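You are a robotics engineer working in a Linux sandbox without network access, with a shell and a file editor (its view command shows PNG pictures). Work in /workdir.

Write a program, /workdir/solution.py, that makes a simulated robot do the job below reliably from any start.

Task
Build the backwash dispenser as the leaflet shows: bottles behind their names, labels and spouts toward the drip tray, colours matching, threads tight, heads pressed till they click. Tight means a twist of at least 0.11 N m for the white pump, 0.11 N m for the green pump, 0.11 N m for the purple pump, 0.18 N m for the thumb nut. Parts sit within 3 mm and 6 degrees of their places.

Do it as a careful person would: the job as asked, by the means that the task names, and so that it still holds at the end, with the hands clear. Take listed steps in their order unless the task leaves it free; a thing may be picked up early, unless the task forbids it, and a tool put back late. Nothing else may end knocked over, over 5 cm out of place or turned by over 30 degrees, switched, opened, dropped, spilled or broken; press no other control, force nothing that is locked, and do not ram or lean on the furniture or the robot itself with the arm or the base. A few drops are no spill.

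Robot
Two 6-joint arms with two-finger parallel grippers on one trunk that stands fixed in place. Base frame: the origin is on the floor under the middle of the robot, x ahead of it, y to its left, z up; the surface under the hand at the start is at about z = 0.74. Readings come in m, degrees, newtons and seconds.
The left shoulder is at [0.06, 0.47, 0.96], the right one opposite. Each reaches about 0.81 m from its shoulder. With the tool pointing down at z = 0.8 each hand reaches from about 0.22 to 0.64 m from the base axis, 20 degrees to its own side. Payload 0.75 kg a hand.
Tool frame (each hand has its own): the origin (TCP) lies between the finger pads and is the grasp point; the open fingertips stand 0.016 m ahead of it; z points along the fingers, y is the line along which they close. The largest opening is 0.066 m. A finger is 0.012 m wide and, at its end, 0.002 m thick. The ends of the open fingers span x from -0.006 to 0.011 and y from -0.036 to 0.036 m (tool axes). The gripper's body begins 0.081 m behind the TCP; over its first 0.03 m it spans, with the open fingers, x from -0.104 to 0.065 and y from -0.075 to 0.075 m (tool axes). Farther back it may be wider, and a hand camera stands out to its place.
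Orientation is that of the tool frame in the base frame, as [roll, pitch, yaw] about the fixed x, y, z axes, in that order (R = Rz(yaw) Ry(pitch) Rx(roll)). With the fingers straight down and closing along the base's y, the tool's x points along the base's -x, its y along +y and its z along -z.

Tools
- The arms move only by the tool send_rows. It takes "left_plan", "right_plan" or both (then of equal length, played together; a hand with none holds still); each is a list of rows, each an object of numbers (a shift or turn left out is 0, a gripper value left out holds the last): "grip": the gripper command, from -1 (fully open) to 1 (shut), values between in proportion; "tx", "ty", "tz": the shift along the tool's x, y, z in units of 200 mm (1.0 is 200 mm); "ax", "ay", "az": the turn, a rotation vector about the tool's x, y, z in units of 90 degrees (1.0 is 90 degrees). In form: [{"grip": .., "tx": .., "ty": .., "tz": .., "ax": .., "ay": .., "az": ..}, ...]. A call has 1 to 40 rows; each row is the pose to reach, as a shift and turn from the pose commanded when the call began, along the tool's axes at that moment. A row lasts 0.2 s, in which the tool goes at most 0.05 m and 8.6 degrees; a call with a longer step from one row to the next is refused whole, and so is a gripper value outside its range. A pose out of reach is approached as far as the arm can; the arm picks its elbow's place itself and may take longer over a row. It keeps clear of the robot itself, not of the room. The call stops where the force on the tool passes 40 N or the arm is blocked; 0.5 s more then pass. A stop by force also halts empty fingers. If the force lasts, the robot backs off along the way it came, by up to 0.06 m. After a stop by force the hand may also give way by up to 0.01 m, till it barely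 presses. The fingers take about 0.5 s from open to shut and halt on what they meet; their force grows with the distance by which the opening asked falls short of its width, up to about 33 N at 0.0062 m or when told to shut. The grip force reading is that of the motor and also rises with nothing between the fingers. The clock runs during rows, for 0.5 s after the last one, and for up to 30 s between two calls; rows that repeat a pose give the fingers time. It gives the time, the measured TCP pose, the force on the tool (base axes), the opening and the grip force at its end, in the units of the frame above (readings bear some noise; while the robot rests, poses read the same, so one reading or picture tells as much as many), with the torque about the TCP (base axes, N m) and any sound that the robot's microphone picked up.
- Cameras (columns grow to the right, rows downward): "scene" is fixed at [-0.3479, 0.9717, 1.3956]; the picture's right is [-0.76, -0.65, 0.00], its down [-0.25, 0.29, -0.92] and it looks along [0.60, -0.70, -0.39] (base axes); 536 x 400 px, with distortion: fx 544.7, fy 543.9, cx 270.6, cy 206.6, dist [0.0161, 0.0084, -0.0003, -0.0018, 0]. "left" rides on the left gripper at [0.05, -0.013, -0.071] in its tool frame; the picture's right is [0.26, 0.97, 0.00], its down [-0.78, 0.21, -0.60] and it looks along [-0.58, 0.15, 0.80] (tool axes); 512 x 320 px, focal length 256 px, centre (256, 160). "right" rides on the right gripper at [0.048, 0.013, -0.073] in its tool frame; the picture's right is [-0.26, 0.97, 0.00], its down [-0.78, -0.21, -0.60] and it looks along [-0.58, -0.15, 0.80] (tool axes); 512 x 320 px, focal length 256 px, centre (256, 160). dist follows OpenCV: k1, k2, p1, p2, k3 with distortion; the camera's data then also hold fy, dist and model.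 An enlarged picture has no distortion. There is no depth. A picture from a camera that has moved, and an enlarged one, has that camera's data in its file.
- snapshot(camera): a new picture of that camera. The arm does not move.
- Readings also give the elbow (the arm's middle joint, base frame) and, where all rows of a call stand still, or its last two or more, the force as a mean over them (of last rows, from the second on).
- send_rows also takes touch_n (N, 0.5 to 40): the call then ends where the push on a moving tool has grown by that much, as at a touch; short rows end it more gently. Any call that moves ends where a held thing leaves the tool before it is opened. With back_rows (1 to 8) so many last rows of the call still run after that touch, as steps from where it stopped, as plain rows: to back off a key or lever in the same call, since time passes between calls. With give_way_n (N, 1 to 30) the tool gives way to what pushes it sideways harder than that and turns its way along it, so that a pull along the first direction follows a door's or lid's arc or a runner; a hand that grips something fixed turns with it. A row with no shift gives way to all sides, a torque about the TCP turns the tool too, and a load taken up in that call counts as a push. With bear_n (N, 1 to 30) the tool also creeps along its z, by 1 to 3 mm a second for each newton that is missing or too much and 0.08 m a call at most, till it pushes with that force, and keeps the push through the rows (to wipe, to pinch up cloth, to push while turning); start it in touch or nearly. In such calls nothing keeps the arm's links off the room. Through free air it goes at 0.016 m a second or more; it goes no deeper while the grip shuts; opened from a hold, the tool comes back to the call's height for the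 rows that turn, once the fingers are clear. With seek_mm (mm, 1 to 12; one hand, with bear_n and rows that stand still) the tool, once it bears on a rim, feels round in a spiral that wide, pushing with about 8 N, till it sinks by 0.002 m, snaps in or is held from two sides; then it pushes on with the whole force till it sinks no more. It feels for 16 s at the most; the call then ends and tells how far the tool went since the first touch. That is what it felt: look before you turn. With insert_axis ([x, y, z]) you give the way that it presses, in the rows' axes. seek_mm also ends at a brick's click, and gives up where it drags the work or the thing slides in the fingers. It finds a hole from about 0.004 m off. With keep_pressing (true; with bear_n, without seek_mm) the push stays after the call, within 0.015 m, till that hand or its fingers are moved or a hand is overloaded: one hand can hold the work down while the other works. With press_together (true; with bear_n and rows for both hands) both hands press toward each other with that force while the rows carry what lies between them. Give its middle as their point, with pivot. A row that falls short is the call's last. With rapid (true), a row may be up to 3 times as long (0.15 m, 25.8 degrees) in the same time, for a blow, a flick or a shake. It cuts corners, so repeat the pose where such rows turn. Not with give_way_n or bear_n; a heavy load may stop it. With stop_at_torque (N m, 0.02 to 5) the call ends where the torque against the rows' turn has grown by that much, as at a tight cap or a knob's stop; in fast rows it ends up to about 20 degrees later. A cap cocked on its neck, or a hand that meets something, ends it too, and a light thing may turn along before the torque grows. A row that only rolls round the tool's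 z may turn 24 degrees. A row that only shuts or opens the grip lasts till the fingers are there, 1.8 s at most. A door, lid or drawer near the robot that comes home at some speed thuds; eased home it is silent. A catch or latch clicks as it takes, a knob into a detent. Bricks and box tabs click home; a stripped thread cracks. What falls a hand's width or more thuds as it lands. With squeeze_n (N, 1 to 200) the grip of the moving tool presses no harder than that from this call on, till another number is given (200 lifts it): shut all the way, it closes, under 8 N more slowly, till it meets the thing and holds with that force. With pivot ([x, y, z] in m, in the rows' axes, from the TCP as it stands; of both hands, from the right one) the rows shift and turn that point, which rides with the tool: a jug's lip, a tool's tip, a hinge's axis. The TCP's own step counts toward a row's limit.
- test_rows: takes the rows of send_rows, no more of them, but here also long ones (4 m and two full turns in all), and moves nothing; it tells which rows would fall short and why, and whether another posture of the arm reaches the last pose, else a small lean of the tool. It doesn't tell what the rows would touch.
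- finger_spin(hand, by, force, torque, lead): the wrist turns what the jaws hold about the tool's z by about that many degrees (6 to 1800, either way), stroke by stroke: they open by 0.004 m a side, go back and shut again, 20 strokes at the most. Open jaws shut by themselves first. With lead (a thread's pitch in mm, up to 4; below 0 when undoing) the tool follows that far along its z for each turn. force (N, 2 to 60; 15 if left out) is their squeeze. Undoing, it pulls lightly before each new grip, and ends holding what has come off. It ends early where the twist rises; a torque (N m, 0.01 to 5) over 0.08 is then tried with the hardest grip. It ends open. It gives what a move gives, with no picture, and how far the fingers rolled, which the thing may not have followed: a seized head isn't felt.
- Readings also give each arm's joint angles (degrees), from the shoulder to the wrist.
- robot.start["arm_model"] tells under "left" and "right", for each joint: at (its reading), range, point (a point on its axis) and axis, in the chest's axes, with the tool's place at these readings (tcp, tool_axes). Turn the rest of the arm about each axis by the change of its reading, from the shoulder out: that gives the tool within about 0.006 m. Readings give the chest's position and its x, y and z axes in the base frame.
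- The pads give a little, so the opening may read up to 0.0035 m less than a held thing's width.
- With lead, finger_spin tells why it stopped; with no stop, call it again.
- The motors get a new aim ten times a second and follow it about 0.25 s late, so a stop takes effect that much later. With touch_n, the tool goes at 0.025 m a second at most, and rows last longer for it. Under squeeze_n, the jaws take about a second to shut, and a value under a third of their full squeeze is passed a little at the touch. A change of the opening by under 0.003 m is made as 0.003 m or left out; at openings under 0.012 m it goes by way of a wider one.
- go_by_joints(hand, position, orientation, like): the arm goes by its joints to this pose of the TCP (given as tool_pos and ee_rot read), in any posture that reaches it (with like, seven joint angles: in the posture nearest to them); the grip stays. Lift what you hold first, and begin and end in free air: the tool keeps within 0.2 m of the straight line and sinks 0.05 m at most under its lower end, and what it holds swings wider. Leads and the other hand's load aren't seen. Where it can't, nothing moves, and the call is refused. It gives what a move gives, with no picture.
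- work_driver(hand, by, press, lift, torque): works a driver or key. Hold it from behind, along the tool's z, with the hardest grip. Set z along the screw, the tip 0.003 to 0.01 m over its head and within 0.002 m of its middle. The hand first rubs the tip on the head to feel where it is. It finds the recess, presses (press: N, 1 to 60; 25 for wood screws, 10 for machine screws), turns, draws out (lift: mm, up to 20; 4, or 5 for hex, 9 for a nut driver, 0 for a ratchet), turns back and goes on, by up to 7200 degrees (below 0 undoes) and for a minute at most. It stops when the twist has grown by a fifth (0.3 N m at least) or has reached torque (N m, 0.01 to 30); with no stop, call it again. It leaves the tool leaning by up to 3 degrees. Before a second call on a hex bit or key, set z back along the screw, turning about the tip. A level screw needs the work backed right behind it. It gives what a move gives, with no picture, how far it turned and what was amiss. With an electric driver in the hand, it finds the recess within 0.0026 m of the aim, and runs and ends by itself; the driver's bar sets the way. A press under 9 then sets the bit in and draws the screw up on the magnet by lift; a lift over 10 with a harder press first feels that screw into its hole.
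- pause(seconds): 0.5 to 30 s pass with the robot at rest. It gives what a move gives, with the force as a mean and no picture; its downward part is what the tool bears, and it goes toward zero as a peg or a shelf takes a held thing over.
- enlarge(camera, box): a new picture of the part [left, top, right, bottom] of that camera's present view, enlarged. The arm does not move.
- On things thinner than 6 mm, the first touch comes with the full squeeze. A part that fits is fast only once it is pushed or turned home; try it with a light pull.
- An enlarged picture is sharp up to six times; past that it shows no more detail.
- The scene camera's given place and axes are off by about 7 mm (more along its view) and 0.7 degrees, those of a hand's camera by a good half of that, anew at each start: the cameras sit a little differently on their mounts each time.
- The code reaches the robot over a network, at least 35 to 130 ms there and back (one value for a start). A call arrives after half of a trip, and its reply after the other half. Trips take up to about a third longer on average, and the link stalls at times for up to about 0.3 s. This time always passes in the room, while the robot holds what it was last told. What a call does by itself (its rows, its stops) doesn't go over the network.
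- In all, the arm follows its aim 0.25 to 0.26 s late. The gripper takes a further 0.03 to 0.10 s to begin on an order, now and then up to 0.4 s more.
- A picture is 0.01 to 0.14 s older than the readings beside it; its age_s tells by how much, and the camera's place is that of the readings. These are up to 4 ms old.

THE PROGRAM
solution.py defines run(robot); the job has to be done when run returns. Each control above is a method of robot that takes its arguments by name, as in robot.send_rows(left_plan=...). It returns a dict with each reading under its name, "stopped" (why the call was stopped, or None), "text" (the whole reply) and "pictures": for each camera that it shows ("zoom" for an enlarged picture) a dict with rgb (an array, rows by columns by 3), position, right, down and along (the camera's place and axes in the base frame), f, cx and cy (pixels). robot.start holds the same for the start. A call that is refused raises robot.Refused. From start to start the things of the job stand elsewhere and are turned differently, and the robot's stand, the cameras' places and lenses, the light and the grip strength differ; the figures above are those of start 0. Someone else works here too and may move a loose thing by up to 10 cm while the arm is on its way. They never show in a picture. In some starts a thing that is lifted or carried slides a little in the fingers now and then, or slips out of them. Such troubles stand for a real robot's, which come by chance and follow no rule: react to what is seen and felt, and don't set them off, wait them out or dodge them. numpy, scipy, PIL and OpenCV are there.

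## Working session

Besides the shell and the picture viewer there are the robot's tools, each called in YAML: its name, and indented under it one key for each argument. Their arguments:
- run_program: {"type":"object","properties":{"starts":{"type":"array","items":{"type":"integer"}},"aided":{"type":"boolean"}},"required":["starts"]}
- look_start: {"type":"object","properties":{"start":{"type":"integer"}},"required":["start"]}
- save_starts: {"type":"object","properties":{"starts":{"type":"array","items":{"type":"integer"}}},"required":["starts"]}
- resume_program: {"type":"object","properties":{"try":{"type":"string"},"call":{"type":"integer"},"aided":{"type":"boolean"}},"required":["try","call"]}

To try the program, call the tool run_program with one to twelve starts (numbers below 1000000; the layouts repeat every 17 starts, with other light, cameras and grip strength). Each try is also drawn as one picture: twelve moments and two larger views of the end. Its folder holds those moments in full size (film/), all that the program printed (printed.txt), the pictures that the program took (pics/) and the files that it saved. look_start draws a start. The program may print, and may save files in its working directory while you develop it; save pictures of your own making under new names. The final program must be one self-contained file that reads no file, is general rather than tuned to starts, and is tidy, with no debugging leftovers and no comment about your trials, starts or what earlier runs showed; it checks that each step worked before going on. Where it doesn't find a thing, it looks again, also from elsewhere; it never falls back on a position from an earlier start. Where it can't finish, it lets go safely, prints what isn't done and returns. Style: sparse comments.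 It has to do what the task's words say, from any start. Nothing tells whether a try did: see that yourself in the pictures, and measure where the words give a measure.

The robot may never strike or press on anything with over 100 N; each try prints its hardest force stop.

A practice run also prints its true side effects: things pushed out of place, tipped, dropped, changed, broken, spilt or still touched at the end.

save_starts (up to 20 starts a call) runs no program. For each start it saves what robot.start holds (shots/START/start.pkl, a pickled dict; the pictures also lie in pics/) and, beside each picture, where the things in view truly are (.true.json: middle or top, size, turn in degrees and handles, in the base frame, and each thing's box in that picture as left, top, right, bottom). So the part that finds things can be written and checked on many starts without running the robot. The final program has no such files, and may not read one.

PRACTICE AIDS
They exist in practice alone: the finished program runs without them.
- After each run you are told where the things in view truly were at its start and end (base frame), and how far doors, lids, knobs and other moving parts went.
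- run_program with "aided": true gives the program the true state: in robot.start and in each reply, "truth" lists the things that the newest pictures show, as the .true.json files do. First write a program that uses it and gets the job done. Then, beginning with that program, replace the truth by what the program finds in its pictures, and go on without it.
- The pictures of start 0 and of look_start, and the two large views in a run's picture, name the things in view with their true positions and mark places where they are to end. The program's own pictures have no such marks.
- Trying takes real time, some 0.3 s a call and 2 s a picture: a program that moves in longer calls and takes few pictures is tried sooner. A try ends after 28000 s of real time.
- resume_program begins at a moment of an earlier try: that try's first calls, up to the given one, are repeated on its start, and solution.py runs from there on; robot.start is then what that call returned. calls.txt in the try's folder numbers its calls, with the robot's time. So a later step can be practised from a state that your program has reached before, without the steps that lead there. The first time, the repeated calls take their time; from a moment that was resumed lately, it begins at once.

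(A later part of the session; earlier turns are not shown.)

```bash
cd /workdir && cat src/i_hands.py src/j_clear.py src/k_job.py exp/dev.py exp/spies.py exp/e10.py
```

```text
# ---------------------------------------------------------------- picking up and putting down

IN_GRIP = spread((2.5, 0.7, 2.5), (2, 5, 2))
IN_ROOM = spread(2, 0.3)


class Handling(World):
    def track(self, arm, part, reach):
        """Measures a part that lies close before the hand."""
        wide, others, home, hand = arm.picture(), self.bodies(part), part.T, arm.hand.rel
        best = 0, home, hand
        for part.T in [home] + [T for _, T in search(wide, part, [home], reach, others, 1.2, 2)]:
            for span in (4, 2):
                fit = Fit([wide], [part], {part: looseness(part), arm.hand: spread((1, 1, 2), 0.25)}, others, span,
                          {arm.hand: hand})
            X = apply(part.T, part.shape.spots)
            bare = (wide.at(wide.tints, X) == BARE) & wide.shows(X, others)
            doubt = 0.003 * norm(part.p - home[:3, 3]) / MM + bare.mean()
            best = max(best, (fit.score(part) - doubt, part.T, arm.hand.rel), key=lambda b: b[0])
            arm.hand.rel = hand
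        self.note = best[0], fit.seen.get(part, 0), twist(inv(home) @ best[1]), twist(inv(hand) @ best[2])
        part.T, arm.hand.rel = best[1:] if best[0] > 0.55 else (home, hand)
        arm.trust_sight()
        return best[0] > 0.55

    def way_out(self, arm, part, T, gap):
        end = self.space(part).way_out(arm, T, gap)[1]
        return 0.05 * unit(EZ - T[:3, 2]) if end is None else end[:3, 3] - T[:3, 3]

    def take(self, part, move):
        """Closes the hand on the part; tells whether the part was there."""
        arm = move.arm
        back = self.way_out(arm, part, part.T @ move.grasp, move.gap)
        self.go(arm, arm.joints(shift(*back) @ part.T @ move.grasp))
        if not self.track(arm, part, 12):
            return False
        arm.slide(shift(*0.45 * back) @ part.T @ move.grasp, gap=move.gap, rest=1)
        if self.track(arm, part, 4):
            arm.slide(part.T @ move.grasp, 0.15)
            arm.settle(part.T @ move.grasp, 1.5, 2, tries=3)
            arm.grip(0)
            if abs(arm.gap + 1 - move.width) < 3.5:
                self.hold(arm, part)
                return True
            arm.grip(move.gap)
        arm.slide(shift(*back) @ part.T @ move.grasp)
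        arm.grip(WIDEST)
        return False

    def hold(self, arm, part):
        arm.pinch.rel = shift(PAD * MM, 0, 8 * MM)
        part.attach(arm.pinch)
        arm.held, arm.width = part, arm.gap

    def lift(self, arm, height=0.05):
        arm.slide(shift(z=height) @ arm.hand.T, 0.2)
        return self.measure(arm)

    def measure(self, arm):
        """Finds how the part sits in the fingers; gives how well the picture bears that out."""
        wide, part, home = arm.picture(), arm.held, arm.pinch.rel
        others, best = self.bodies(part), (0, home)

        def guesses():
            yield home
            arm.pinch.rel = home
            poses = [arm.pinch.T @ turn(EY, a) @ part.rel for a in range(-30, 31, 3)]
            for _, T in search(wide, part, poses, 12, others, 1.2, 4, False):
                yield inv(arm.hand.T) @ T @ inv(part.rel)
        for arm.pinch.rel in guesses():
            for span in (5, 2.5):
                fit = Fit([wide], [part], {arm.pinch: IN_GRIP + spread(2, 0)}, others, span, {arm.pinch: home})
            best = max(best, (fit.score(part), arm.pinch.rel), key=lambda b: b[0])
            if best[0] > 0.82:
                break
        self.note = fit.seen.get(part, 0), twist(inv(home) @ best[1]), np.sqrt(np.diag(fit.cov(arm.pinch)))
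        arm.pinch.rel = best[1] if best[0] > 0.55 else home
        return best[0]

    def carrying(self, arm, T):
        """The hand's pose that has its part at T."""
        return T @ inv(arm.held.T) @ arm.hand.T

    def release(self, arm, gap, onto=None):
        part, arm.held = arm.held, None
        part.attach(onto)
        arm.grip(gap, rows=2)
        return part

    def withdraw(self, arm, part):
        arm.slide(shift(*self.way_out(arm, part, arm.hand.T, int(arm.gap))) @ arm.hand.T, 0.3)
        arm.grip(WIDEST)

    def put_down(self, arm, goal, gap):
        self.go(arm, arm.joints(self.carrying(arm, shift(z=0.045) @ goal)), 0.7)
        self.measure(arm)
        arm.slide(self.carrying(arm, shift(z=8 * MM) @ goal))
        arm.slide(self.carrying(arm, shift(z=-4 * MM) @ goal), 0.08, free=False)
        arm.held.T = shift(z=goal[2, 3] - arm.held.p[2]) @ arm.held.T
        self.withdraw(arm, self.release(arm, gap))

    def assembly(self):
        return [b for b in self.things if self.stand in b.chain()]

    def watch(self, arm, X):
        """Brings the other arm's camera to where it shows the points X and the stand."""
        other, middle = self.other(arm), X.mean(0)
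        S = apply(self.stand.T @ shift(z=2 * MM), self.stand.shape.edges[::40, :3])

        def aside(Q, C):
            d = C[:, :3, 3] - middle
            return (d[:, 1] * other.side > 0.1) * np.clip(1.6 - unit(d)[:, 2], 0, 1)
        weights = np.r_[np.full(len(X), 1 / len(X)), np.full(len(S), 0.7 / len(S))]
        q = self.vantage(other, np.r_[X, S], weights, [middle, (middle + self.stand.p) / 2], (0.3, 0.36, 0.45),
                         self.things + [arm.fingers, arm.body], 0.33, aside)[1]
        self.parked = []
        self.travel(other, q)
        wide, hand, best = other.picture(), other.hand.rel, (0, other.hand.rel)
        bodies = self.assembly()
        for reach in (5, 12, 30):
            T = search(wide, self.stand, [self.stand.T], reach, self.bodies(self.stand), 2, 1)[0][1]
            other.hand.rel = self.stand.T @ inv(T) @ hand
            for span in (6, 3):
                fit = Fit([wide], bodies, {other.hand: spread(4, 0.6)}, self.bodies(), span)
            best = max(best, (fit.score(self.stand), other.hand.rel), key=lambda b: b[0])
            other.hand.rel = hand
            if best[0] > 0.75:
                break
        self.note = best[0], twist(inv(hand) @ best[1])
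        other.hand.rel = best[1]
        other.trust_sight()

    def observe(self, arm, focus, loose, reach=4):
        """Fits both hands and the loose nodes to both cameras' pictures, enlarged round each set of points."""
        other = self.other(arm)
        wide = other.picture()
        pics = [arm.picture(), wide] + [pic for X in focus for pic in other.enlarge(wide, X, 5)]
        bodies = self.assembly() + [arm.held] * bool(arm.held)
        free = {arm.hand: IN_ROOM, other.hand: spread(1, 0.15), **loose}
        fit = Fit(pics, bodies, free, self.bodies(), reach)
        for each in self.arms:
            each.trust_sight()
        return fit


# ---------------------------------------------------------------- fetching parts

SLOT = dict(white=PITCH, green=0, purple=-PITCH)
RISE = dict(tray=0.035, grid=0.04, bottle=0.06, bar=0.045, nut=0.04, pump=0.125, head=0.035)
COLLAR_Z, HEAD_Z = 115.0, 28.0


def dispenser_shape(s):
    s.box(pm(26, ROW), pm(144), (0, 170))


def footprint(body, T):
    """The room that a body takes up as it is lifted."""
    return [Node(shift(z=z * MM) @ T, None, body.shape) for z in range(6, 45, 6)]


class Fetching(Handling):
    holder_home = None

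    def place(self, part):
        """Where the part belongs."""
        y = SLOT.get(part.colour, 0)
        if part.kind == 'nut':
            y = POST if part is self.all('nut')[0] else -POST
        x, z = dict(tray=(TRAY_X, PLATE), grid=(TRAY_X, PLATE + 2.5), bottle=(ROW, PLATE), bar=(ROW, BAR_Z),
                    nut=(ROW, BAR_Z + 8), pump=(ROW, COLLAR_Z), head=(ROW, COLLAR_Z + HEAD_Z))[part.kind]
        return self.stand.T @ shift(x * MM, y * MM, z * MM)

    def goals(self, part):
        step = dict(bottle=360, head=360, nut=10, pump=10).get(part.kind, 180)
        return [self.place(part) @ turn(EZ, yaw) for yaw in range(0, 360, step)]

    def loose(self):
        return [part for part in self.parts if part in self.things and not part.parent]

    def stops(self, part, avoid):
        """Free places on the table for the part, and what speaks against each."""
        space, lying = Space([b for b in self.things if b is not part] + list(avoid), self.bounds), np.eye(4)
        if part.kind == 'pump':
            axis = part.T[:3, 2]
            level = apply(turn(EZ, heading(axis)) @ turn(EY, 86), EZ)
            lying = shift(z=16.7 * MM) @ align(axis, level) @ frame(part.T) @ shift(z=-10 * MM)
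        poses, costs = [], []
        for x, y in itertools.product(np.arange(-0.22, 0, 0.035), np.sinh(np.arange(-7, 8) * 0.25) * 0.16):
            for yaw in range(0, 1 if part.kind == 'nut' else 360, 30):
                T = self.bench @ flat(x, y, 0, yaw) @ lying
                C = apply(T, part.shape.corners)
                base = C[part.shape.corners[:, 2] >= 0]
                if self.on_bench(base, 0.015).all() and C[:, 0].min() > 0.21:
                    room = space.room(part.shape, T, 0.05)[0]
                    if room > 12:
                        poses.append(T)
                        costs.append(((50 - room) / 30) ** 2 + (not self.on_bench(base, 0.045).all()))
        return poses, np.array(costs)

    def plan(self, part, avoid=None):
        """The next move for a part; with bodies to avoid, it is one to a place on the table."""
        planner, goals, rise = Planner(self.arms, part, self.space(part)), self.goals(part), RISE[part.kind]
        move = planner.direct(part.T, goals, rise) if avoid is None else None
        if not move or move.cost > 5:
            stops, costs = self.stops(part, avoid or ())
            limit = move.cost - 2.5 if move else np.inf
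            move = stops and planner.relay(part.T, stops, costs, goals, rise, limit) or move
        return move

    def access(self, part, without=(), extra=()):
        bodies = [b for b in self.things if b is not part and b not in without] + list(extra)
        return Planner(self.arms, part, Space(bodies, self.bounds)).easiest([part.T])

    def in_the_way(self, part, spare):
        """The loose things that keep the hand from the part, and the room that it needs."""
        near = [b for b in self.loose() if b not in (part, spare) and norm(b.middle - part.middle) < 0.28]
        above = [b for b in near if b.kind == 'pump' and part.kind != 'holder'
                 and max(overlap(b, f) for f in footprint(part, part.T)) > 0]
        least, hand = self.access(part, near)
        if not hand:
            raise Trouble(f'the {part} is out of reach')
        if self.access(part, above)[0] < least + 4:
            near = above
        for b in sorted(near, key=lambda b: -b.shape.radius):
            if b not in above and self.access(part, [c for c in near if c is not b])[0] < least + 4:
                near = [c for c in near if c is not b]
        hand = self.access(part, near)[1]
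        return near, [Node(shift(z=-z) @ hand.T, None, hand.shape) for z in (0, 0.02)]

    def uncover(self, part, avoid=(), depth=0, spare=None):
        blockers, room = self.in_the_way(part, spare) if depth < 3 else ([], [])
        for b in sorted(blockers, key=lambda b: b.kind == 'holder'):
            if b.kind == 'holder':
                self.shift_holder(b, part, [*avoid, *room], depth)
            else:
                self.set_aside(b, [*avoid, *room], depth + 1)

    def shift_holder(self, holder, part, avoid, depth):
        """Slides the holder along its length till the part can be reached."""
        best = np.inf, None
        for side in (-1, 1):
            swept = []
            for distance in np.arange(0.02, 0.3, 0.02):
                swept.append(Node(holder.T @ shift(y=side * distance), None, holder.shape))
                hit = [b for b in self.things if b not in (holder, part) and max(overlap(b, s) for s in swept) > -5]
                if any(b.kind not in SMALL or b.parent for b in hit) or not self.on_bench(swept[-1].p, 0.065):
                    break
                cost = self.access(part, self.loose(), swept[-1:])[0] + 2 * len(hit) + 5 * distance
                best = min(best, (cost, list(swept), hit), key=lambda b: b[0])
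        if best[0] == np.inf:
            raise Trouble(f'the holder cannot be got away from the {part}')
        _, swept, hit = best
        for b in hit:
            if self.access(b, [c for c in self.loose() if c is not holder])[0] < 20:
                self.set_aside(b, [*avoid, *swept], depth + 1)
        if self.holder_home is None:
            self.holder_home = holder.T
        self.uncover(holder, [*avoid, *swept], depth + 1, part)
        touched = [b for b in self.loose() if b is not holder and max(overlap(b, s) for s in swept) > -10]
        self.drag(holder, swept[-1].T)
        for b in touched:
            self.inspect(b)

    def drag(self, holder, goal):
        for _ in range(4):
            planner = Planner(self.arms, holder, self.space(holder))
            ways = ([between(holder.T, goal, share * s) for s in (1, 0.75, 0.5, 0.25)] for share in (1, 0.7, 0.4))
            move = next(filter(None, (planner.along(holder.T, way) for way in ways)), None)
            if not move:
                raise Trouble('the holder cannot be slid')
            arm = move.arm
            if self.take(holder, move):
                target, lag = self.carrying(arm, move.goal), np.zeros(3)
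                for _ in range(4):
                    if arm.slide(shift(*lag) @ target, 0.2, free=False) or norm((holder.p - move.goal[:3, 3])[:2]) < 0.008:
                        break
                    lag[:2] = np.clip(lag[:2] + (move.goal[:3, 3] - holder.p)[:2], -0.03, 0.03)
                arm.relax()
                self.withdraw(arm, self.release(arm, move.gap))
                holder.T = flat(*holder.p[:2], TABLE, yaw_of(holder.T))
            self.inspect(holder)
            if norm(holder.p - goal[:3, 3]) < 0.022:
                return

    def fetch(self, part, avoid=None, depth=0):
        """Lifts the part for its next move, which it returns."""
        for _ in range(5):
            if part not in self.things:
                self.survey(part.middle)
            if part in self.rough:
                self.inspect(part)
            if part.kind == 'bottle' and not self.seek_label(part):
                part.T, part.faces, avoid = part.T @ turn(EZ, 90 * min(part.faces)), {0, 1, 2, 3}, avoid or ()
            self.uncover(part, avoid or (), depth)
            move = self.plan(part, avoid)
            if move and self.take(part, move):
                self.lift(move.arm)
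                return move
            self.rough.add(part)
        raise Trouble(f'the {part} cannot be picked up')

    def set_aside(self, part, avoid, depth=0):
        move = self.fetch(part, avoid, depth)
        self.put_down(move.arm, move.goal, move.gap)

    def bring(self, part):
        """Gets the part into the hand that is to fit it."""
        for _ in range(5):
            move = self.fetch(part)
            if not move.then:
                return move
            self.put_down(move.arm, move.goal, move.gap)
        raise Trouble(f'no grasp takes the {part} to its place')

    def clear_stand(self):
        """Moves what lies on the stand or would be shut in behind the dispenser."""
        dispenser = Node(self.stand.T, None, built(dispenser_shape))
        for part in self.loose():
            if part.kind in SMALL and (overlap(part, self.stand) > -3 or self.access(part, self.loose(), [dispenser])[0]
                                       > self.access(part, self.loose())[0] + 2):
                self.set_aside(part, [dispenser])


# ---------------------------------------------------------------- the job

# How far over its seat a part enters (mm), and how nearly level and square it has to be (degrees about x, y, z).
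ENTRY = dict(tray=(3.7, (0.6, 2, 0.25)), grid=(15.5, (1, 2, 0.35)), bottle=(8.6, (1, 1, 0.7)), bar=(27.5, (0.6, 2, 0.2)))


class Job(Fetching):
    def off(self, part, goal):
        """How far the part is from a pose, in that pose's axes, in mm and degrees."""
        return twist(inv(goal) @ part.T) / np.repeat([MM, DEG], 3)

    def sight(self, arm, part, goal, reach=3):
        X = np.r_[apply(part.T, part.shape.corners), apply(goal, part.shape.corners * (1.3, 1.1, 0.1))]
        return self.observe(arm, [X], {arm.pinch: IN_GRIP} if arm.held else {part: spread(2, 2)}, reach)

    def hover(self, arm, part, goal):
        self.go(arm, arm.joints(self.carrying(arm, shift(z=RISE[part.kind]) @ goal)), 0.7)
        self.measure(arm)
        self.watch(arm, np.vstack([apply(T, part.shape.corners * (1.2, 1.1, 1)) for T in (part.T, shift(z=0.02) @ goal)]))
        self.sight(arm, part, goal, 7)

    def seat(self, arm, part, goal):
        entry, degrees = ENTRY[part.kind]

        def over(height):
            return self.carrying(arm, shift(z=height * MM) @ goal)
        for _ in range(5):
            arm.slide(over(entry + 7), 0.12)
            for _ in range(3):
                self.sight(arm, part, goal)
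                if (np.abs(self.off(part, goal)) < (0.7, 0.7, np.inf, *np.multiply(degrees, 1.3))).all():
                    break
                arm.settle(over(entry + 4), (0.5, 0.5, 2.5), degrees, (inv(arm.hand.T) @ part.T)[:3, 3])
            arm.slide(over(-3), 0.06, free=False)
            self.sight(arm, part, goal)
            if apply(inv(goal) @ part.T, part.shape.corners * (1, 1, 0))[:, 2].max() < 2.2 * MM:
                return True
            arm.slide(over(entry + 14), 0.12)
        return False

    def install(self, part):
        move = self.bring(part)
        arm = move.arm
        self.hover(arm, part, move.goal)
        if not self.seat(arm, part, move.goal):
            raise Trouble(f'the {part} does not go in')
        self.release(arm, move.gap, self.stand)
        self.withdraw(arm, part)
        self.sight(arm, part, move.goal)


# ======================================================================== DEV HARNESS
import pickle, sys, time, traceback, os
np.set_printoptions(precision=2, suppress=True, linewidth=200)
cv2.setNumThreads(1)
class D: f = None; n = 0; truth = {}; calls = []; w = None; t0 = 0; save = True
def log(*a):
    if D.f is None: D.f = open('out.txt', 'w', buffering=1)
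    print('[%d]' % D.n, *a, file=D.f)
def ps(T): return '%s yaw %.1f tilt %.1f' % ((T[:3, 3] / MM).round(1), yaw_of(T), tilt_of(T))
def tw(d): return '%s mm %s deg' % ((d[:3] / MM).round(2), (d[3:] / DEG).round(2))
def kind_of(name):
    for k in ('holder', 'head', 'pump', 'stand', 'bottle', 'tray', 'grid', 'nut'):
        if k in name: return k
    return 'bar' if name == 'locking bar' else None
def colour_of(name):
    return dict(white='white', green='green', purple='purple', shampoo='white', conditioner='green', toner='purple').get(name.split()[0])
def true_pose(t):
    k = kind_of(t['name']); T = flat(*t['centre'][:2], t['foot_top_z'][0], t['yaw'] + 90)
    return T @ shift(0.0165) if k == 'head' else T
def note_truth(L):
    for t in L or []:
        key = t['name']
        if 'nut' in key:
            old = [k for k in D.truth if 'nut' in k and norm(np.subtract(D.truth[k]['centre'], t['centre'])) < 0.02]
            key = old[0] if old else 'thumb nut %d' % len(D.truth)
        D.truth[key] = dict(t, n=D.n)
_call = Link.call
def call(self, name, **a):
    D.n += 1
    r = _call(self, name, **a)
    note_truth(r.get('truth'))
    D.calls.append(dict(n=D.n, name=name, opt={k: (len(v) if 'plan' in k else v) for k, v in a.items()}, **{k: v for k, v in r.items() if k not in ('pictures', 'truth')}))
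    if r.get('stopped') or r.get('sound'): log('   *', name, r.get('stopped'), r.get('sound'))
    return r
Link.call = call
def state():
    return [(b.kind, b.colour, b.T) for b in D.w.things]
_picture = Arm.picture
def picture(self, box=None):
    p = _picture(self, box); p.n = D.n
    if D.save:
        pickle.dump(dict(jpg=cv2.imencode('.jpg', p.rgb[..., ::-1], [cv2.IMWRITE_JPEG_QUALITY, 97, cv2.IMWRITE_JPEG_SAMPLING_FACTOR, cv2.IMWRITE_JPEG_SAMPLING_FACTOR_444])[1], f=p.f, cx=p.centre[0] + .5, cy=p.centre[1] + .5, box=box,
            arm=self.name, q=self.q, gap=self.gap, H=self.hand.T, mount=self.camera.rel, things=state(), truth=self.link.reading.get('truth'),
            held=self.held and D.w.things.index(self.held)), open('p%05d%s.pkl' % (D.n, 'w' if box is None else 'z'), 'wb'))
    return p
Arm.picture = picture
def spy(cls, name, show=lambda r, *a, **k: r):
    f = getattr(cls, name)
    def g(*a, **k):
        r = f(*a, **k); log(name, show(r, *a, **k)); return r
    setattr(cls, name, g)
def guarded(main):
    def run(robot):
        D.t0 = time.time(); note_truth(robot.start.get('truth'))
        try: main(robot)
        except Exception: log(traceback.format_exc()); print(traceback.format_exc()[-400:])
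        log('end: real %.0f s, cpu %.0f s, clock %s' % (time.time() - D.t0, time.process_time(), D.calls and D.calls[-1].get('clock')))
        pickle.dump(dict(calls=D.calls, truth=D.truth), open('log.pkl', 'wb'))
    return run
def checkpoint(w):
    """state to go on from with resume_program (call number in the file name)"""
    nodes = w.things + [p for p in w.parts if p not in w.things]
    def ref(n): return None if n is None else nodes.index(n) if n in nodes else 'left' if n is w.arms[0].pinch else 'right'
    S = dict(nodes=[(b.kind, b.shape is SHAPES['labelled'], ref(b.parent), {k: v for k, v in vars(b).items() if k not in ('shape', 'parent')}) for b in nodes],
             things=len(w.things), parts=[nodes.index(p) for p in w.parts], world={k: getattr(w, k) for k in ('bench', 'bounds', 'floor')}, truth=D.truth, n=D.n,
             pinch=[a.pinch.rel for a in w.arms], extra={k: getattr(w, k) for k in ('holder_home',) if hasattr(w, k)}, parked=[a.name for a in w.parked], reading={k: v for k, v in w.link.reading.items() if k not in ('pictures', 'truth')},
             arms=[(ref(a.held), a.camera.rel, {k: v for k, v in vars(a).items() if k not in ('link', 'held') and not isinstance(v, Node)}) for a in w.arms])
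    pickle.dump(S, open('state%05d.pkl' % D.n, 'wb')); log('checkpoint', D.n)
def restore(cls, robot, file=None):
    fresh = file is None
    if fresh: file = '/workdir/states/%s.pkl' % os.getcwd().split('start')[-1]
    S = pickle.load(open(file, 'rb'))
    class R:
        start = dict(S['reading'], pictures=pickle.load(open('/workdir/shots/0/start.pkl', 'rb'))['pictures'])
        def __getattr__(self, k): return getattr(robot, k)
    w = D.w = cls(robot if fresh else R()); nodes = [Part(k[0], np.eye(4)) for k in S['nodes']]
    def deref(r): return None if r is None else nodes[r] if isinstance(r, int) else w.arms[r == 'right'].pinch
    for b, (kind, lab, parent, v) in zip(nodes, S['nodes']):
        vars(b).update(v); b.parent = deref(parent)
        if lab: b.shape = SHAPES['labelled']
    w.things, w.parts = nodes[:S['things']], [nodes[i] for i in S['parts']]; w.stand, w.leaflet = nodes[:2]; w.names.parent = w.stand
    vars(w).update(S['world']); w.parked = [a for a in w.arms if a.name in S['parked']]; D.truth, D.n = S['truth'], S['n']
    vars(w).update(S.get('extra', {}))
    for a, T in zip(w.arms, S.get('pinch', [])): a.pinch.rel = T
    for a, (held, mount, v) in zip(w.arms, S['arms']):
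        if fresh: v = {k: v[k] for k in ('errors', 'casts', 'view', 'bias')}; w.parked = []; D.n = 0
        vars(a).update(v); a.camera.rel = mount; a.held = deref(held); a.update()
    return w
spy(Handling, 'track', lambda r, w, arm, part, *a: (bool(r), part, '%.2f %.0f' % w.note[:2], tw(w.note[2]), tw(w.note[3])))
spy(Handling, 'measure', lambda r, w, arm: ('%.2f %.0f' % (r, w.note[0]), tw(w.note[1]), 'sd', tw(w.note[2]), 'gap %.1f' % arm.gap, arm.force))
spy(Handling, 'watch', lambda r, w, arm, X: ('%.2f' % w.note[0], tw(w.note[1])))
spy(Handling, 'take', lambda r, w, p, m: (r, p, 'gap %.1f of %.1f' % (m.arm.gap, m.width), tw(twist(inv(p.T @ m.grasp) @ m.arm.hand.T))))
spy(Fetching, 'plan', lambda m, w, p, *a: m and '==== %s %s cost %.1f %s grasp %s lean %.0f/%.0f q %s %s' % (p, m.arm, m.cost, 'relay' if m.then else 'direct', ps(m.grasp), 180 - tilt_of(p.T @ m.grasp), 180 - tilt_of(m.goal @ m.grasp), m.arm.joints(p.T @ m.grasp).round(), m.arm.joints(m.goal @ m.grasp).round()))
spy(World, 'discover', lambda r, w, arm, wide: (arm, wide.n, w.missing()))
spy(World, 'recheck', lambda r, w, part, *a: (r, part, part in w.rough, ps(part.T)))
spy(Fetching, 'drag', lambda r, w, h, goal: (ps(h.T), ps(goal)))
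def true_off(part):
    """truth of the part in the true stand's axes"""
    T = [t for t in D.truth.values() if kind_of(t['name']) == part.kind and part.colour in (None, colour_of(t['name'])) and t['n'] > D.n - 5]
    if not T or 'dispenser stand' not in D.truth: return ''
    t = min(T, key=lambda t: norm(t['centre'] - part.middle)); S = D.truth['dispenser stand']
    P = frame(D.w.stand.T, (*S['centre'][:2], TABLE)) @ inv(D.w.stand.T) @ part.T
    return 'err %s tilt %s' % (((apply(P, part.shape.middle) - t['centre']) / MM).round(1), t['tilt'])
spy(Job, 'sight', lambda f, w, arm, part, goal, *a: '%s sc %.2f/%.0f stand %.2f F %s %s' % (w.off(part, goal), f.score(part), f.seen.get(part, 0), f.score(w.stand), arm.force, true_off(part)))
_settle = Arm.settle
def settle(self, T, mm=1, degrees=1, point=(0, 0, 0), **k):
    n = D.n; a = self.miss(T, point); r = _settle(self, T, mm, degrees, point, **k)
    if D.n > n: log('  settle', r, D.n - n, tw(a), '->', tw(self.miss(T, point)))
    return r
Arm.settle = settle
@guarded
def run(robot):
    w = restore(Job, robot)
    bar, = w.all('bar'); bar.rel[2, 3] = TABLE + .014; w.rough.add(bar)
    w.clear_stand()
    for kind in ('tray', 'grid', 'bottle', 'bar'):
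        for p in w.all(kind):
            w.install(p); checkpoint(w)
```

```bash
cd /workdir && cat src/h_find.py; cat tools/w.py tools/build.sh tools/common.py
```

```text
# ---------------------------------------------------------------- finding things

# For each kind: the tint of its bulk, that patch's height, least width and greatest distance from the middle (mm),
# and the step and period of the turns to try.
LOOKS = dict(holder=(WOOD, 105, 18, 90, 6, 180), bottle=(AMBER, 70, 25, 45, 10, 90),
             bar=(WHITE, 22, 20, 130, 3, 180), tray=(DARK, 10, 25, 95, 4, 180), grid=(WHITE | DARK, 12, 20, 95, 4, 180),
             pump=(OWN, 20, 13, 16, 6, 360), head=(OWN, 14, 12, 12, 12, 360), nut=(BRASS, 12, 10, 14, 360, 360))
SMALL = ('pump', 'head', 'nut')
LABELS = dict(white=((-0.04, 0.07), 0.055), green=((-0.29, -0.15), 0.15), purple=((0.13, 0.5), 0.22))


def restings(kind):
    """How a thing lies, with its bulk over the origin."""
    if kind == 'pump':
        return [shift(z=z * MM) @ turn(EY, tilt) @ shift(z=-10 * MM)
                for z, tilt in ((17, 83), (17, 91), (17, 101), (29, 76))]
    return [shift(z=z * MM) for z in ((14, 0) if kind == 'bar' else (0,))]


def looseness(part, mm=4.0, degrees=5.0):
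    if part.kind == 'pump':
        return spread(mm, (degrees, degrees, 0.01))
    return spread((mm, mm, 0.2), (0.1, 0.1, 0.01 if part.kind == 'nut' else degrees))


def overlap(a, b):
    """How deep two bodies reach into each other, in mm."""
    if norm(a.middle - b.middle) > a.shape.radius + b.shape.radius + 0.01:
        return -10.0
    return -min(u.shape.distance(apply(inv(u.T) @ v.T, v.shape.points)).min() for u, v in ((a, b), (b, a))) / MM


def silhouette(pic, bodies):
    mask = np.zeros(pic.size[::-1], np.uint8)
    for body in bodies:
        for hull in body.shape.hulls:
            X = apply(body.T, hull)
            if pic.local(X)[:, 2].max() > 0:
                cv2.fillConvexPoly(mask, cv2.convexHull(np.clip(pic.project(X), -3e4, 3e4).astype(np.int32)), 1)
    return cv2.dilate(mask, np.ones((7, 7))) > 0


class World(Bearings):
    """Knows where the things are; self.things holds those that are found."""

    def __init__(self, robot):
        super().__init__(robot)
        kinds = ['holder', 'bottle', 'bottle', 'bottle', 'tray', 'grid', 'bar', 'nut', 'nut']
        self.parts = [Part(kind, np.eye(4)) for kind in kinds]
        self.parts += [Part(kind, np.eye(4), colour) for colour in reversed(TINTS) for kind in ('pump', 'head')]
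        self.names = Node(np.eye(4), self.stand, SHAPES['names'])
        self.bench, self.rough = self.stand.T, set()

    def all(self, kind, colour=None):
        return [part for part in self.parts if part.kind == kind and colour in (None, part.colour)]

    def missing(self):
        return [part for part in self.parts if part not in self.things]

    def solids(self, part):
        return [b for b in self.things if b is not part and b.kind not in ('leaflet', 'rest')]

    def on_bench(self, X, margin=0.0):
        x, y, _ = np.moveaxis(apply(inv(self.bench), X), -1, 0)
        return (x > margin - 0.27) & (x < 0.36 - margin) & (abs(y) < 0.63 - margin)

    def seeds(self, arm, wide, part):
        """Places where the picture shows enough of the part's colour and no known thing accounts for it."""
        tint, height, width, reach = LOOKS[part.kind][:4]
        beneath = ('stand', 'tray', 'holder') if part.kind in SMALL else ()
        known = [arm.fingers, self.names] + [b for b in self.things if b.kind not in beneath]
        X = wide.lift(np.dstack(np.meshgrid(*map(np.arange, wide.size))), TABLE + height * MM)
        mask = (wide.tints & (tint or TINTS[part.colour]) > 0) & ~silhouette(wide, known) & self.on_bench(X, -0.02)
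        mask &= norm(X - wide.camera.p) < 0.6
        mask = cv2.morphologyEx(mask.astype(np.uint8), cv2.MORPH_CLOSE, np.ones((5, 5)))
        thick = 2 * cv2.distanceTransform(np.pad(mask, 1), cv2.DIST_L2, 3)[1:-1, 1:-1] * wide.local(X)[..., 2] / wide.f
        merit = np.where(thick > width * MM, np.minimum(thick / (width * MM), 2.2) + thick, 0)
        if part.colour == 'white':
            merit *= np.exp(2 * wide.shades[..., 2])
        for _ in range(3):
            if merit.max() > 0:
                seed = X.reshape(-1, 3)[merit.argmax()]
                merit[norm(X - seed) < max(1.3 * reach, 25) * MM] = 0
                yield seed

    def likeness(self, wide, part, fit):
        """How far edges and colours bear a part out; zero if they speak against it."""
        others, X = self.bodies(part), apply(part.T, part.shape.spots)
        shown = wide.shows(X, others)
        tints = wide.at(wide.tints, X)
        colours = (tints & part.tints > 0)[shown].sum() / max(shown.sum(), 1)
        bare = (tints == BARE)[shown].sum() / max(shown.sum(), 1)
        in_view = wide.shows(apply(part.T, part.shape.edges[::4, :3]), others).mean()
        if (fit.score(part) < 0.74 or colours < 0.35 or in_view < 0.5 or bare > (0.3 if part.kind in SMALL else 0.12)
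                or max(overlap(part, b) for b in self.solids(part)) > 8):
            return 0
        if part.kind == 'bar':
            rests = [b for b in self.things if b.kind == 'rest']
            on_rest = all((np.abs(apply(inv(b.T), part.p)[:2]) < (0.03, 0.1)).all() for b in rests)
            if on_rest != (part.p[2] > TABLE + 7 * MM):
                return 0
        return fit.score(part) + 0.3 * colours

    def locate(self, arm, wide, part, poses, reach):
        """Tries the poses, each slid by up to some mm, and keeps the best if the pictures bear it out."""
        others, hand, best = self.bodies(part), arm.hand.rel, (0, part.T)
        found = search(wide, part, poses, reach, others, 2 if part.kind in SMALL else 4, 3)
        found = [T for score, T in found if score > max(0.3, found[0][0] - 0.08)]
        if not found:
            return False
        pics = arm.enlarge(wide, np.vstack([apply(T, part.shape.corners) for T in found])) or [wide]
        if part.kind not in SMALL:
            step = 1.5 * MM / norm(part.shape.corners[:, :2]).max() / DEG
            poses = [T @ turn(EZ, k * step) for T in found for k in range(-4, 5)]
            found = [T for _, T in search(pics[0], part, poses, 9, others, 1.2, 4)]
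        for part.T in found:
            for span in (6, 2.5):
                fit = Fit(pics, [part], {part: looseness(part), arm.hand: spread((1, 1, 2.5), 0.3)}, others, span,
                          {arm.hand: hand})
            best = max(best, (self.likeness(wide, part, fit), part.T), key=lambda b: b[0])
            arm.hand.rel = hand
        part.T = best[1]
        if best[0]:
            whole = wide.shows(apply(part.T, part.shape.spots), [arm.fingers]).all()
            near = norm(wide.camera.p - part.middle) < 0.42
            (self.rough.discard if whole and near and best[0] > 1.05 else self.rough.add)(part)
        return best[0] > 0

    def discover(self, arm, wide):
        failed = set()
        for part in self.missing():
            _, _, _, reach, step, period = LOOKS[part.kind]
            for seed in () if repr(part) in failed else self.seeds(arm, wide, part):
                poses = [flat(*seed[:2], TABLE, yaw) @ T for T in restings(part.kind) for yaw in range(0, period, step)]
                if self.locate(arm, wide, part, poses, reach):
                    self.things.append(part)
                    break
            else:
                failed.add(repr(part))
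        self.read_labels(wide)

    def lose(self, part):
        self.things.remove(part)
        part.attach(None)
        if part.kind == 'bottle':
            part.shape, part.colour, part.faces = SHAPES['bottle'], None, {0, 1, 2, 3}

    def survey(self, near=None):
        """Looks over the bench, from ever new places, till nothing is missing."""
        X = apply(self.bench, [(x, y, 0.015) for x in np.arange(-0.26, 0.3, 0.03) for y in np.arange(-0.6, 0.61, 0.03)])
        weights = np.ones(len(X)) if near is None else 0.004 + np.exp(-(norm((X - near)[:, :2]) / 0.13) ** 2)
        for view in range(32):
            missing = self.missing()
            if not missing or (view > 15 and missing == self.all('holder')):
                self.parts = [part for part in self.parts if part not in missing]
                self.floor = TABLE
                return
            self.floor = TABLE + (0.13 if any(part.shape.hi[2] > 0.1 for part in missing) else 0.06)
            if view in (10, 20):
                for part in [p for p in self.things if p.kind in SMALL and not p.parent and (view > 10 or p in self.rough)]:
                    self.recheck(part)
                weights = np.sqrt(weights)
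            targets = X[self.chance.choice(len(X), 9, p=weights / weights.sum())]
            views = [(self.vantage(arm, X, weights * (0.6 if arm in self.parked else 1), targets,
                                   (0.33 if view < 12 else 0.26,), self.things), arm) for arm in self.arms]
            (_, q), arm = max(views, key=lambda v: v[0][0])
            self.go(arm, q)
            wide = arm.picture()
            self.discover(arm, wide)
            c = wide.local(X)
            seen = arm.sees(c) * np.minimum(0.33 / norm(c), 1) ** 2
            weights *= 1 - seen * np.where(hidden(arm.camera.p, X, self.things), 0.35, 0.8)
        raise Trouble(f'cannot find: {self.missing()}')

    def view(self, part, arms=None):
        """Takes a wide picture from where the part shows best."""
        X = apply(part.T, part.shape.middle + 1.25 * (part.shape.points[::7] - part.shape.middle))
        X[:, 2] = np.maximum(X[:, 2], TABLE + 0.01)
        far = 0.18 + part.shape.radius * 0.8
        targets = part.middle + self.chance.normal(0, (0.02, 0.02, 0), (2, 3))
        views = [(self.vantage(arm, X, 0.85 if arm in self.parked else 1, targets, (far, 1.3 * far), self.solids(part), far,
                               lambda Q, C: np.minimum(0.7 + np.abs(Q - arm.q).max(1) / 100, 1)), arm)
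                 for arm in arms or self.arms]
        (_, q), arm = max(views, key=lambda v: v[0][0])
        self.go(arm, q)
        return arm, arm.picture()

    def recheck(self, part, arms=None):
        arm, wide = self.view(part, arms)
        poses = [about(part.middle, turn(EZ, k * LOOKS[part.kind][4])) @ part.T for k in (-1, 0, 1)]
        if self.locate(arm, wide, part, poses, LOOKS[part.kind][3] * 0.6 + 20 if part in self.rough else 20):
            self.read_labels(wide)
            return True
        self.lose(part)
        self.discover(arm, wide)
        return False

    def inspect(self, part, arms=None):
        """Looks closely at a part that lies on the bench, and for it if it is gone."""
        for _ in range(3):
            if part in self.things and self.recheck(part, arms):
                return
            self.survey(part.middle)

    def label(self, bottle, face):
        """Points on the label if it is on this face, and the way the face looks."""
        F = bottle.T @ turn(EZ, 90 * face)
        return apply(F, np.array([(-27.5, y, z) for z in range(23, 75, 7) for y in range(-10, 11, 5)]) * MM), -F[:3, 0]

    def read_labels(self, wide):
        bottles = [bottle for bottle in self.all('bottle') if bottle in self.things]
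        for bottle in bottles:
            if bottle.shape is SHAPES['labelled']:
                continue
            probe = Node(bottle.T, None, bottle.shape)
            for span in (8, 3):
                fit = Fit([wide], [probe], {probe: spread((5, 5, 1), (0.3, 0.3, 1))}, self.bodies(bottle), span)
            for face in range(4) if fit.score(probe) > 0.6 else ():
                X, normal = self.label(probe, face)
                shown = wide.shows(X, self.bodies(bottle))
                if shown.mean() > 0.4 and unit(wide.camera.p - X.mean(0)) @ normal > 0.22:
                    shades = wide.at(wide.shades, X[shown])
                    r, b, _ = np.median(shades[shades[:, 2] >= np.median(shades[:, 2])], axis=0)
                    for colour, (hue, slack) in LABELS.items():
                        if norm(np.subtract((r, b), hue)) < slack and self.all('bottle', colour) in ([], [bottle]):
                            bottle.colour, bottle.faces, bottle.shape = colour, {face}, SHAPES['labelled']
                    sure = len(bottles) == 3 and norm(wide.camera.p - bottle.middle) < 0.4
                    if r > 0.03 and b < 0.05 and sure and len(bottle.faces) > 1:
                        bottle.faces.discard(face)
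            if len(bottle.faces) == 1:
                bottle.T, bottle.faces = bottle.T @ turn(EZ, 90 * bottle.faces.pop()), {0}
        unread = [bottle for bottle in self.all('bottle') if not bottle.colour]
        if len(unread) == 1:
            unread[0].colour, = set(LABELS) - {bottle.colour for bottle in self.all('bottle')}

    def seek_label(self, bottle):
        """Looks at the faces not yet seen; tells whether the label is known after that."""
        for face in list(bottle.faces) * 2:
            if face in bottle.faces and not (bottle.colour and len(bottle.faces) == 1):
                X, normal = self.label(bottle, face)
                targets = X.mean(0) + self.chance.normal(0, 0.04, (4, 3))
                views = [(self.vantage(arm, X, 1 / len(X), targets, (0.17, 0.22, 0.3), self.things, 0.3,
                                       lambda Q, C: np.clip(unit(C[:, :3, 3] - X.mean(0)) @ normal - 0.25, 0, 0.3)), arm)
                         for arm in self.arms]
                (gain, q), arm = max(views, key=lambda v: v[0][0])
                if gain > 0.005:
                    self.go(arm, q)
                    self.read_labels(arm.picture())
        return bottle.colour and len(bottle.faces) == 1

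    def explore(self):
        self.calibrate()
        self.bench = self.stand.T
        self.bounds = self.stand.p[1] - 0.55, self.stand.p[1] + 0.7
        self.survey()
        outermost = min(apply(part.T, part.shape.corners)[:, 1].min() for part in self.parts)
        self.bounds = min(self.bounds[0], outermost - 0.13), self.bounds[1]
        for part in self.parts:
            if part in self.rough:
                self.inspect(part)
        bar, = self.all('bar')
        self.things.append(Part('rest', flat(*bar.p[:2], TABLE, yaw_of(bar.T))))
"""w.py cols scale gamma overlay globs...: montage of dev pictures -> tmp/a.png"""
import sys; sys.path.insert(0,'/workdir/tools')
from common import *; load(*'abcdef')
def read(f):
    p=pickle.load(open(f,'rb')); p['rgb']=cv2.imdecode(p['jpg'],1)[...,::-1]; return p
if __name__=='__main__':
    cols,k,g,over=int(sys.argv[1]),float(sys.argv[2]),float(sys.argv[3]),int(sys.argv[4]); ims=[]
    for f in [f for a in sys.argv[5:] for f in sorted(glob.glob(a))]:
        p=read(f); pic=Picture(p,Node(p['H']@p['mount']))
        B=[Part(a,T,c) for a,c,T in p['things']] if over else []
        ims.append((f[5:-4],draw(pic,B,[Node(p['H'],None,finger_shape(round(float(p['gap'])),0.8))],k,g)))
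    mont(ims,'/workdir/tmp/a.png',cols)
#!/bin/bash
# build.sh            -> final solution.py
# build.sh x.py ...   -> sources + dev harness + experiment files
cd /workdir
if [ $# = 0 ]; then cat src/[a-z]_*.py > solution.py; else cat src/[a-z]_*.py exp/dev.py "$@" > solution.py; fi
python -c "import ast;ast.parse(open('solution.py').read())" && wc -l solution.py
import pickle, glob, sys, os, time
sys.path.insert(0,'/workdir/tools')
from pm import mont
def load(*names):
    g = sys._getframe(1).f_globals
    for n in names:
        for f in sorted(glob.glob('/workdir/src/%s_*.py' % n)):
            exec(compile(open(f).read(), f, 'exec'), g)
    exec(compile(open('/workdir/tools/viz.py').read(), 'viz', 'exec'), g)
```

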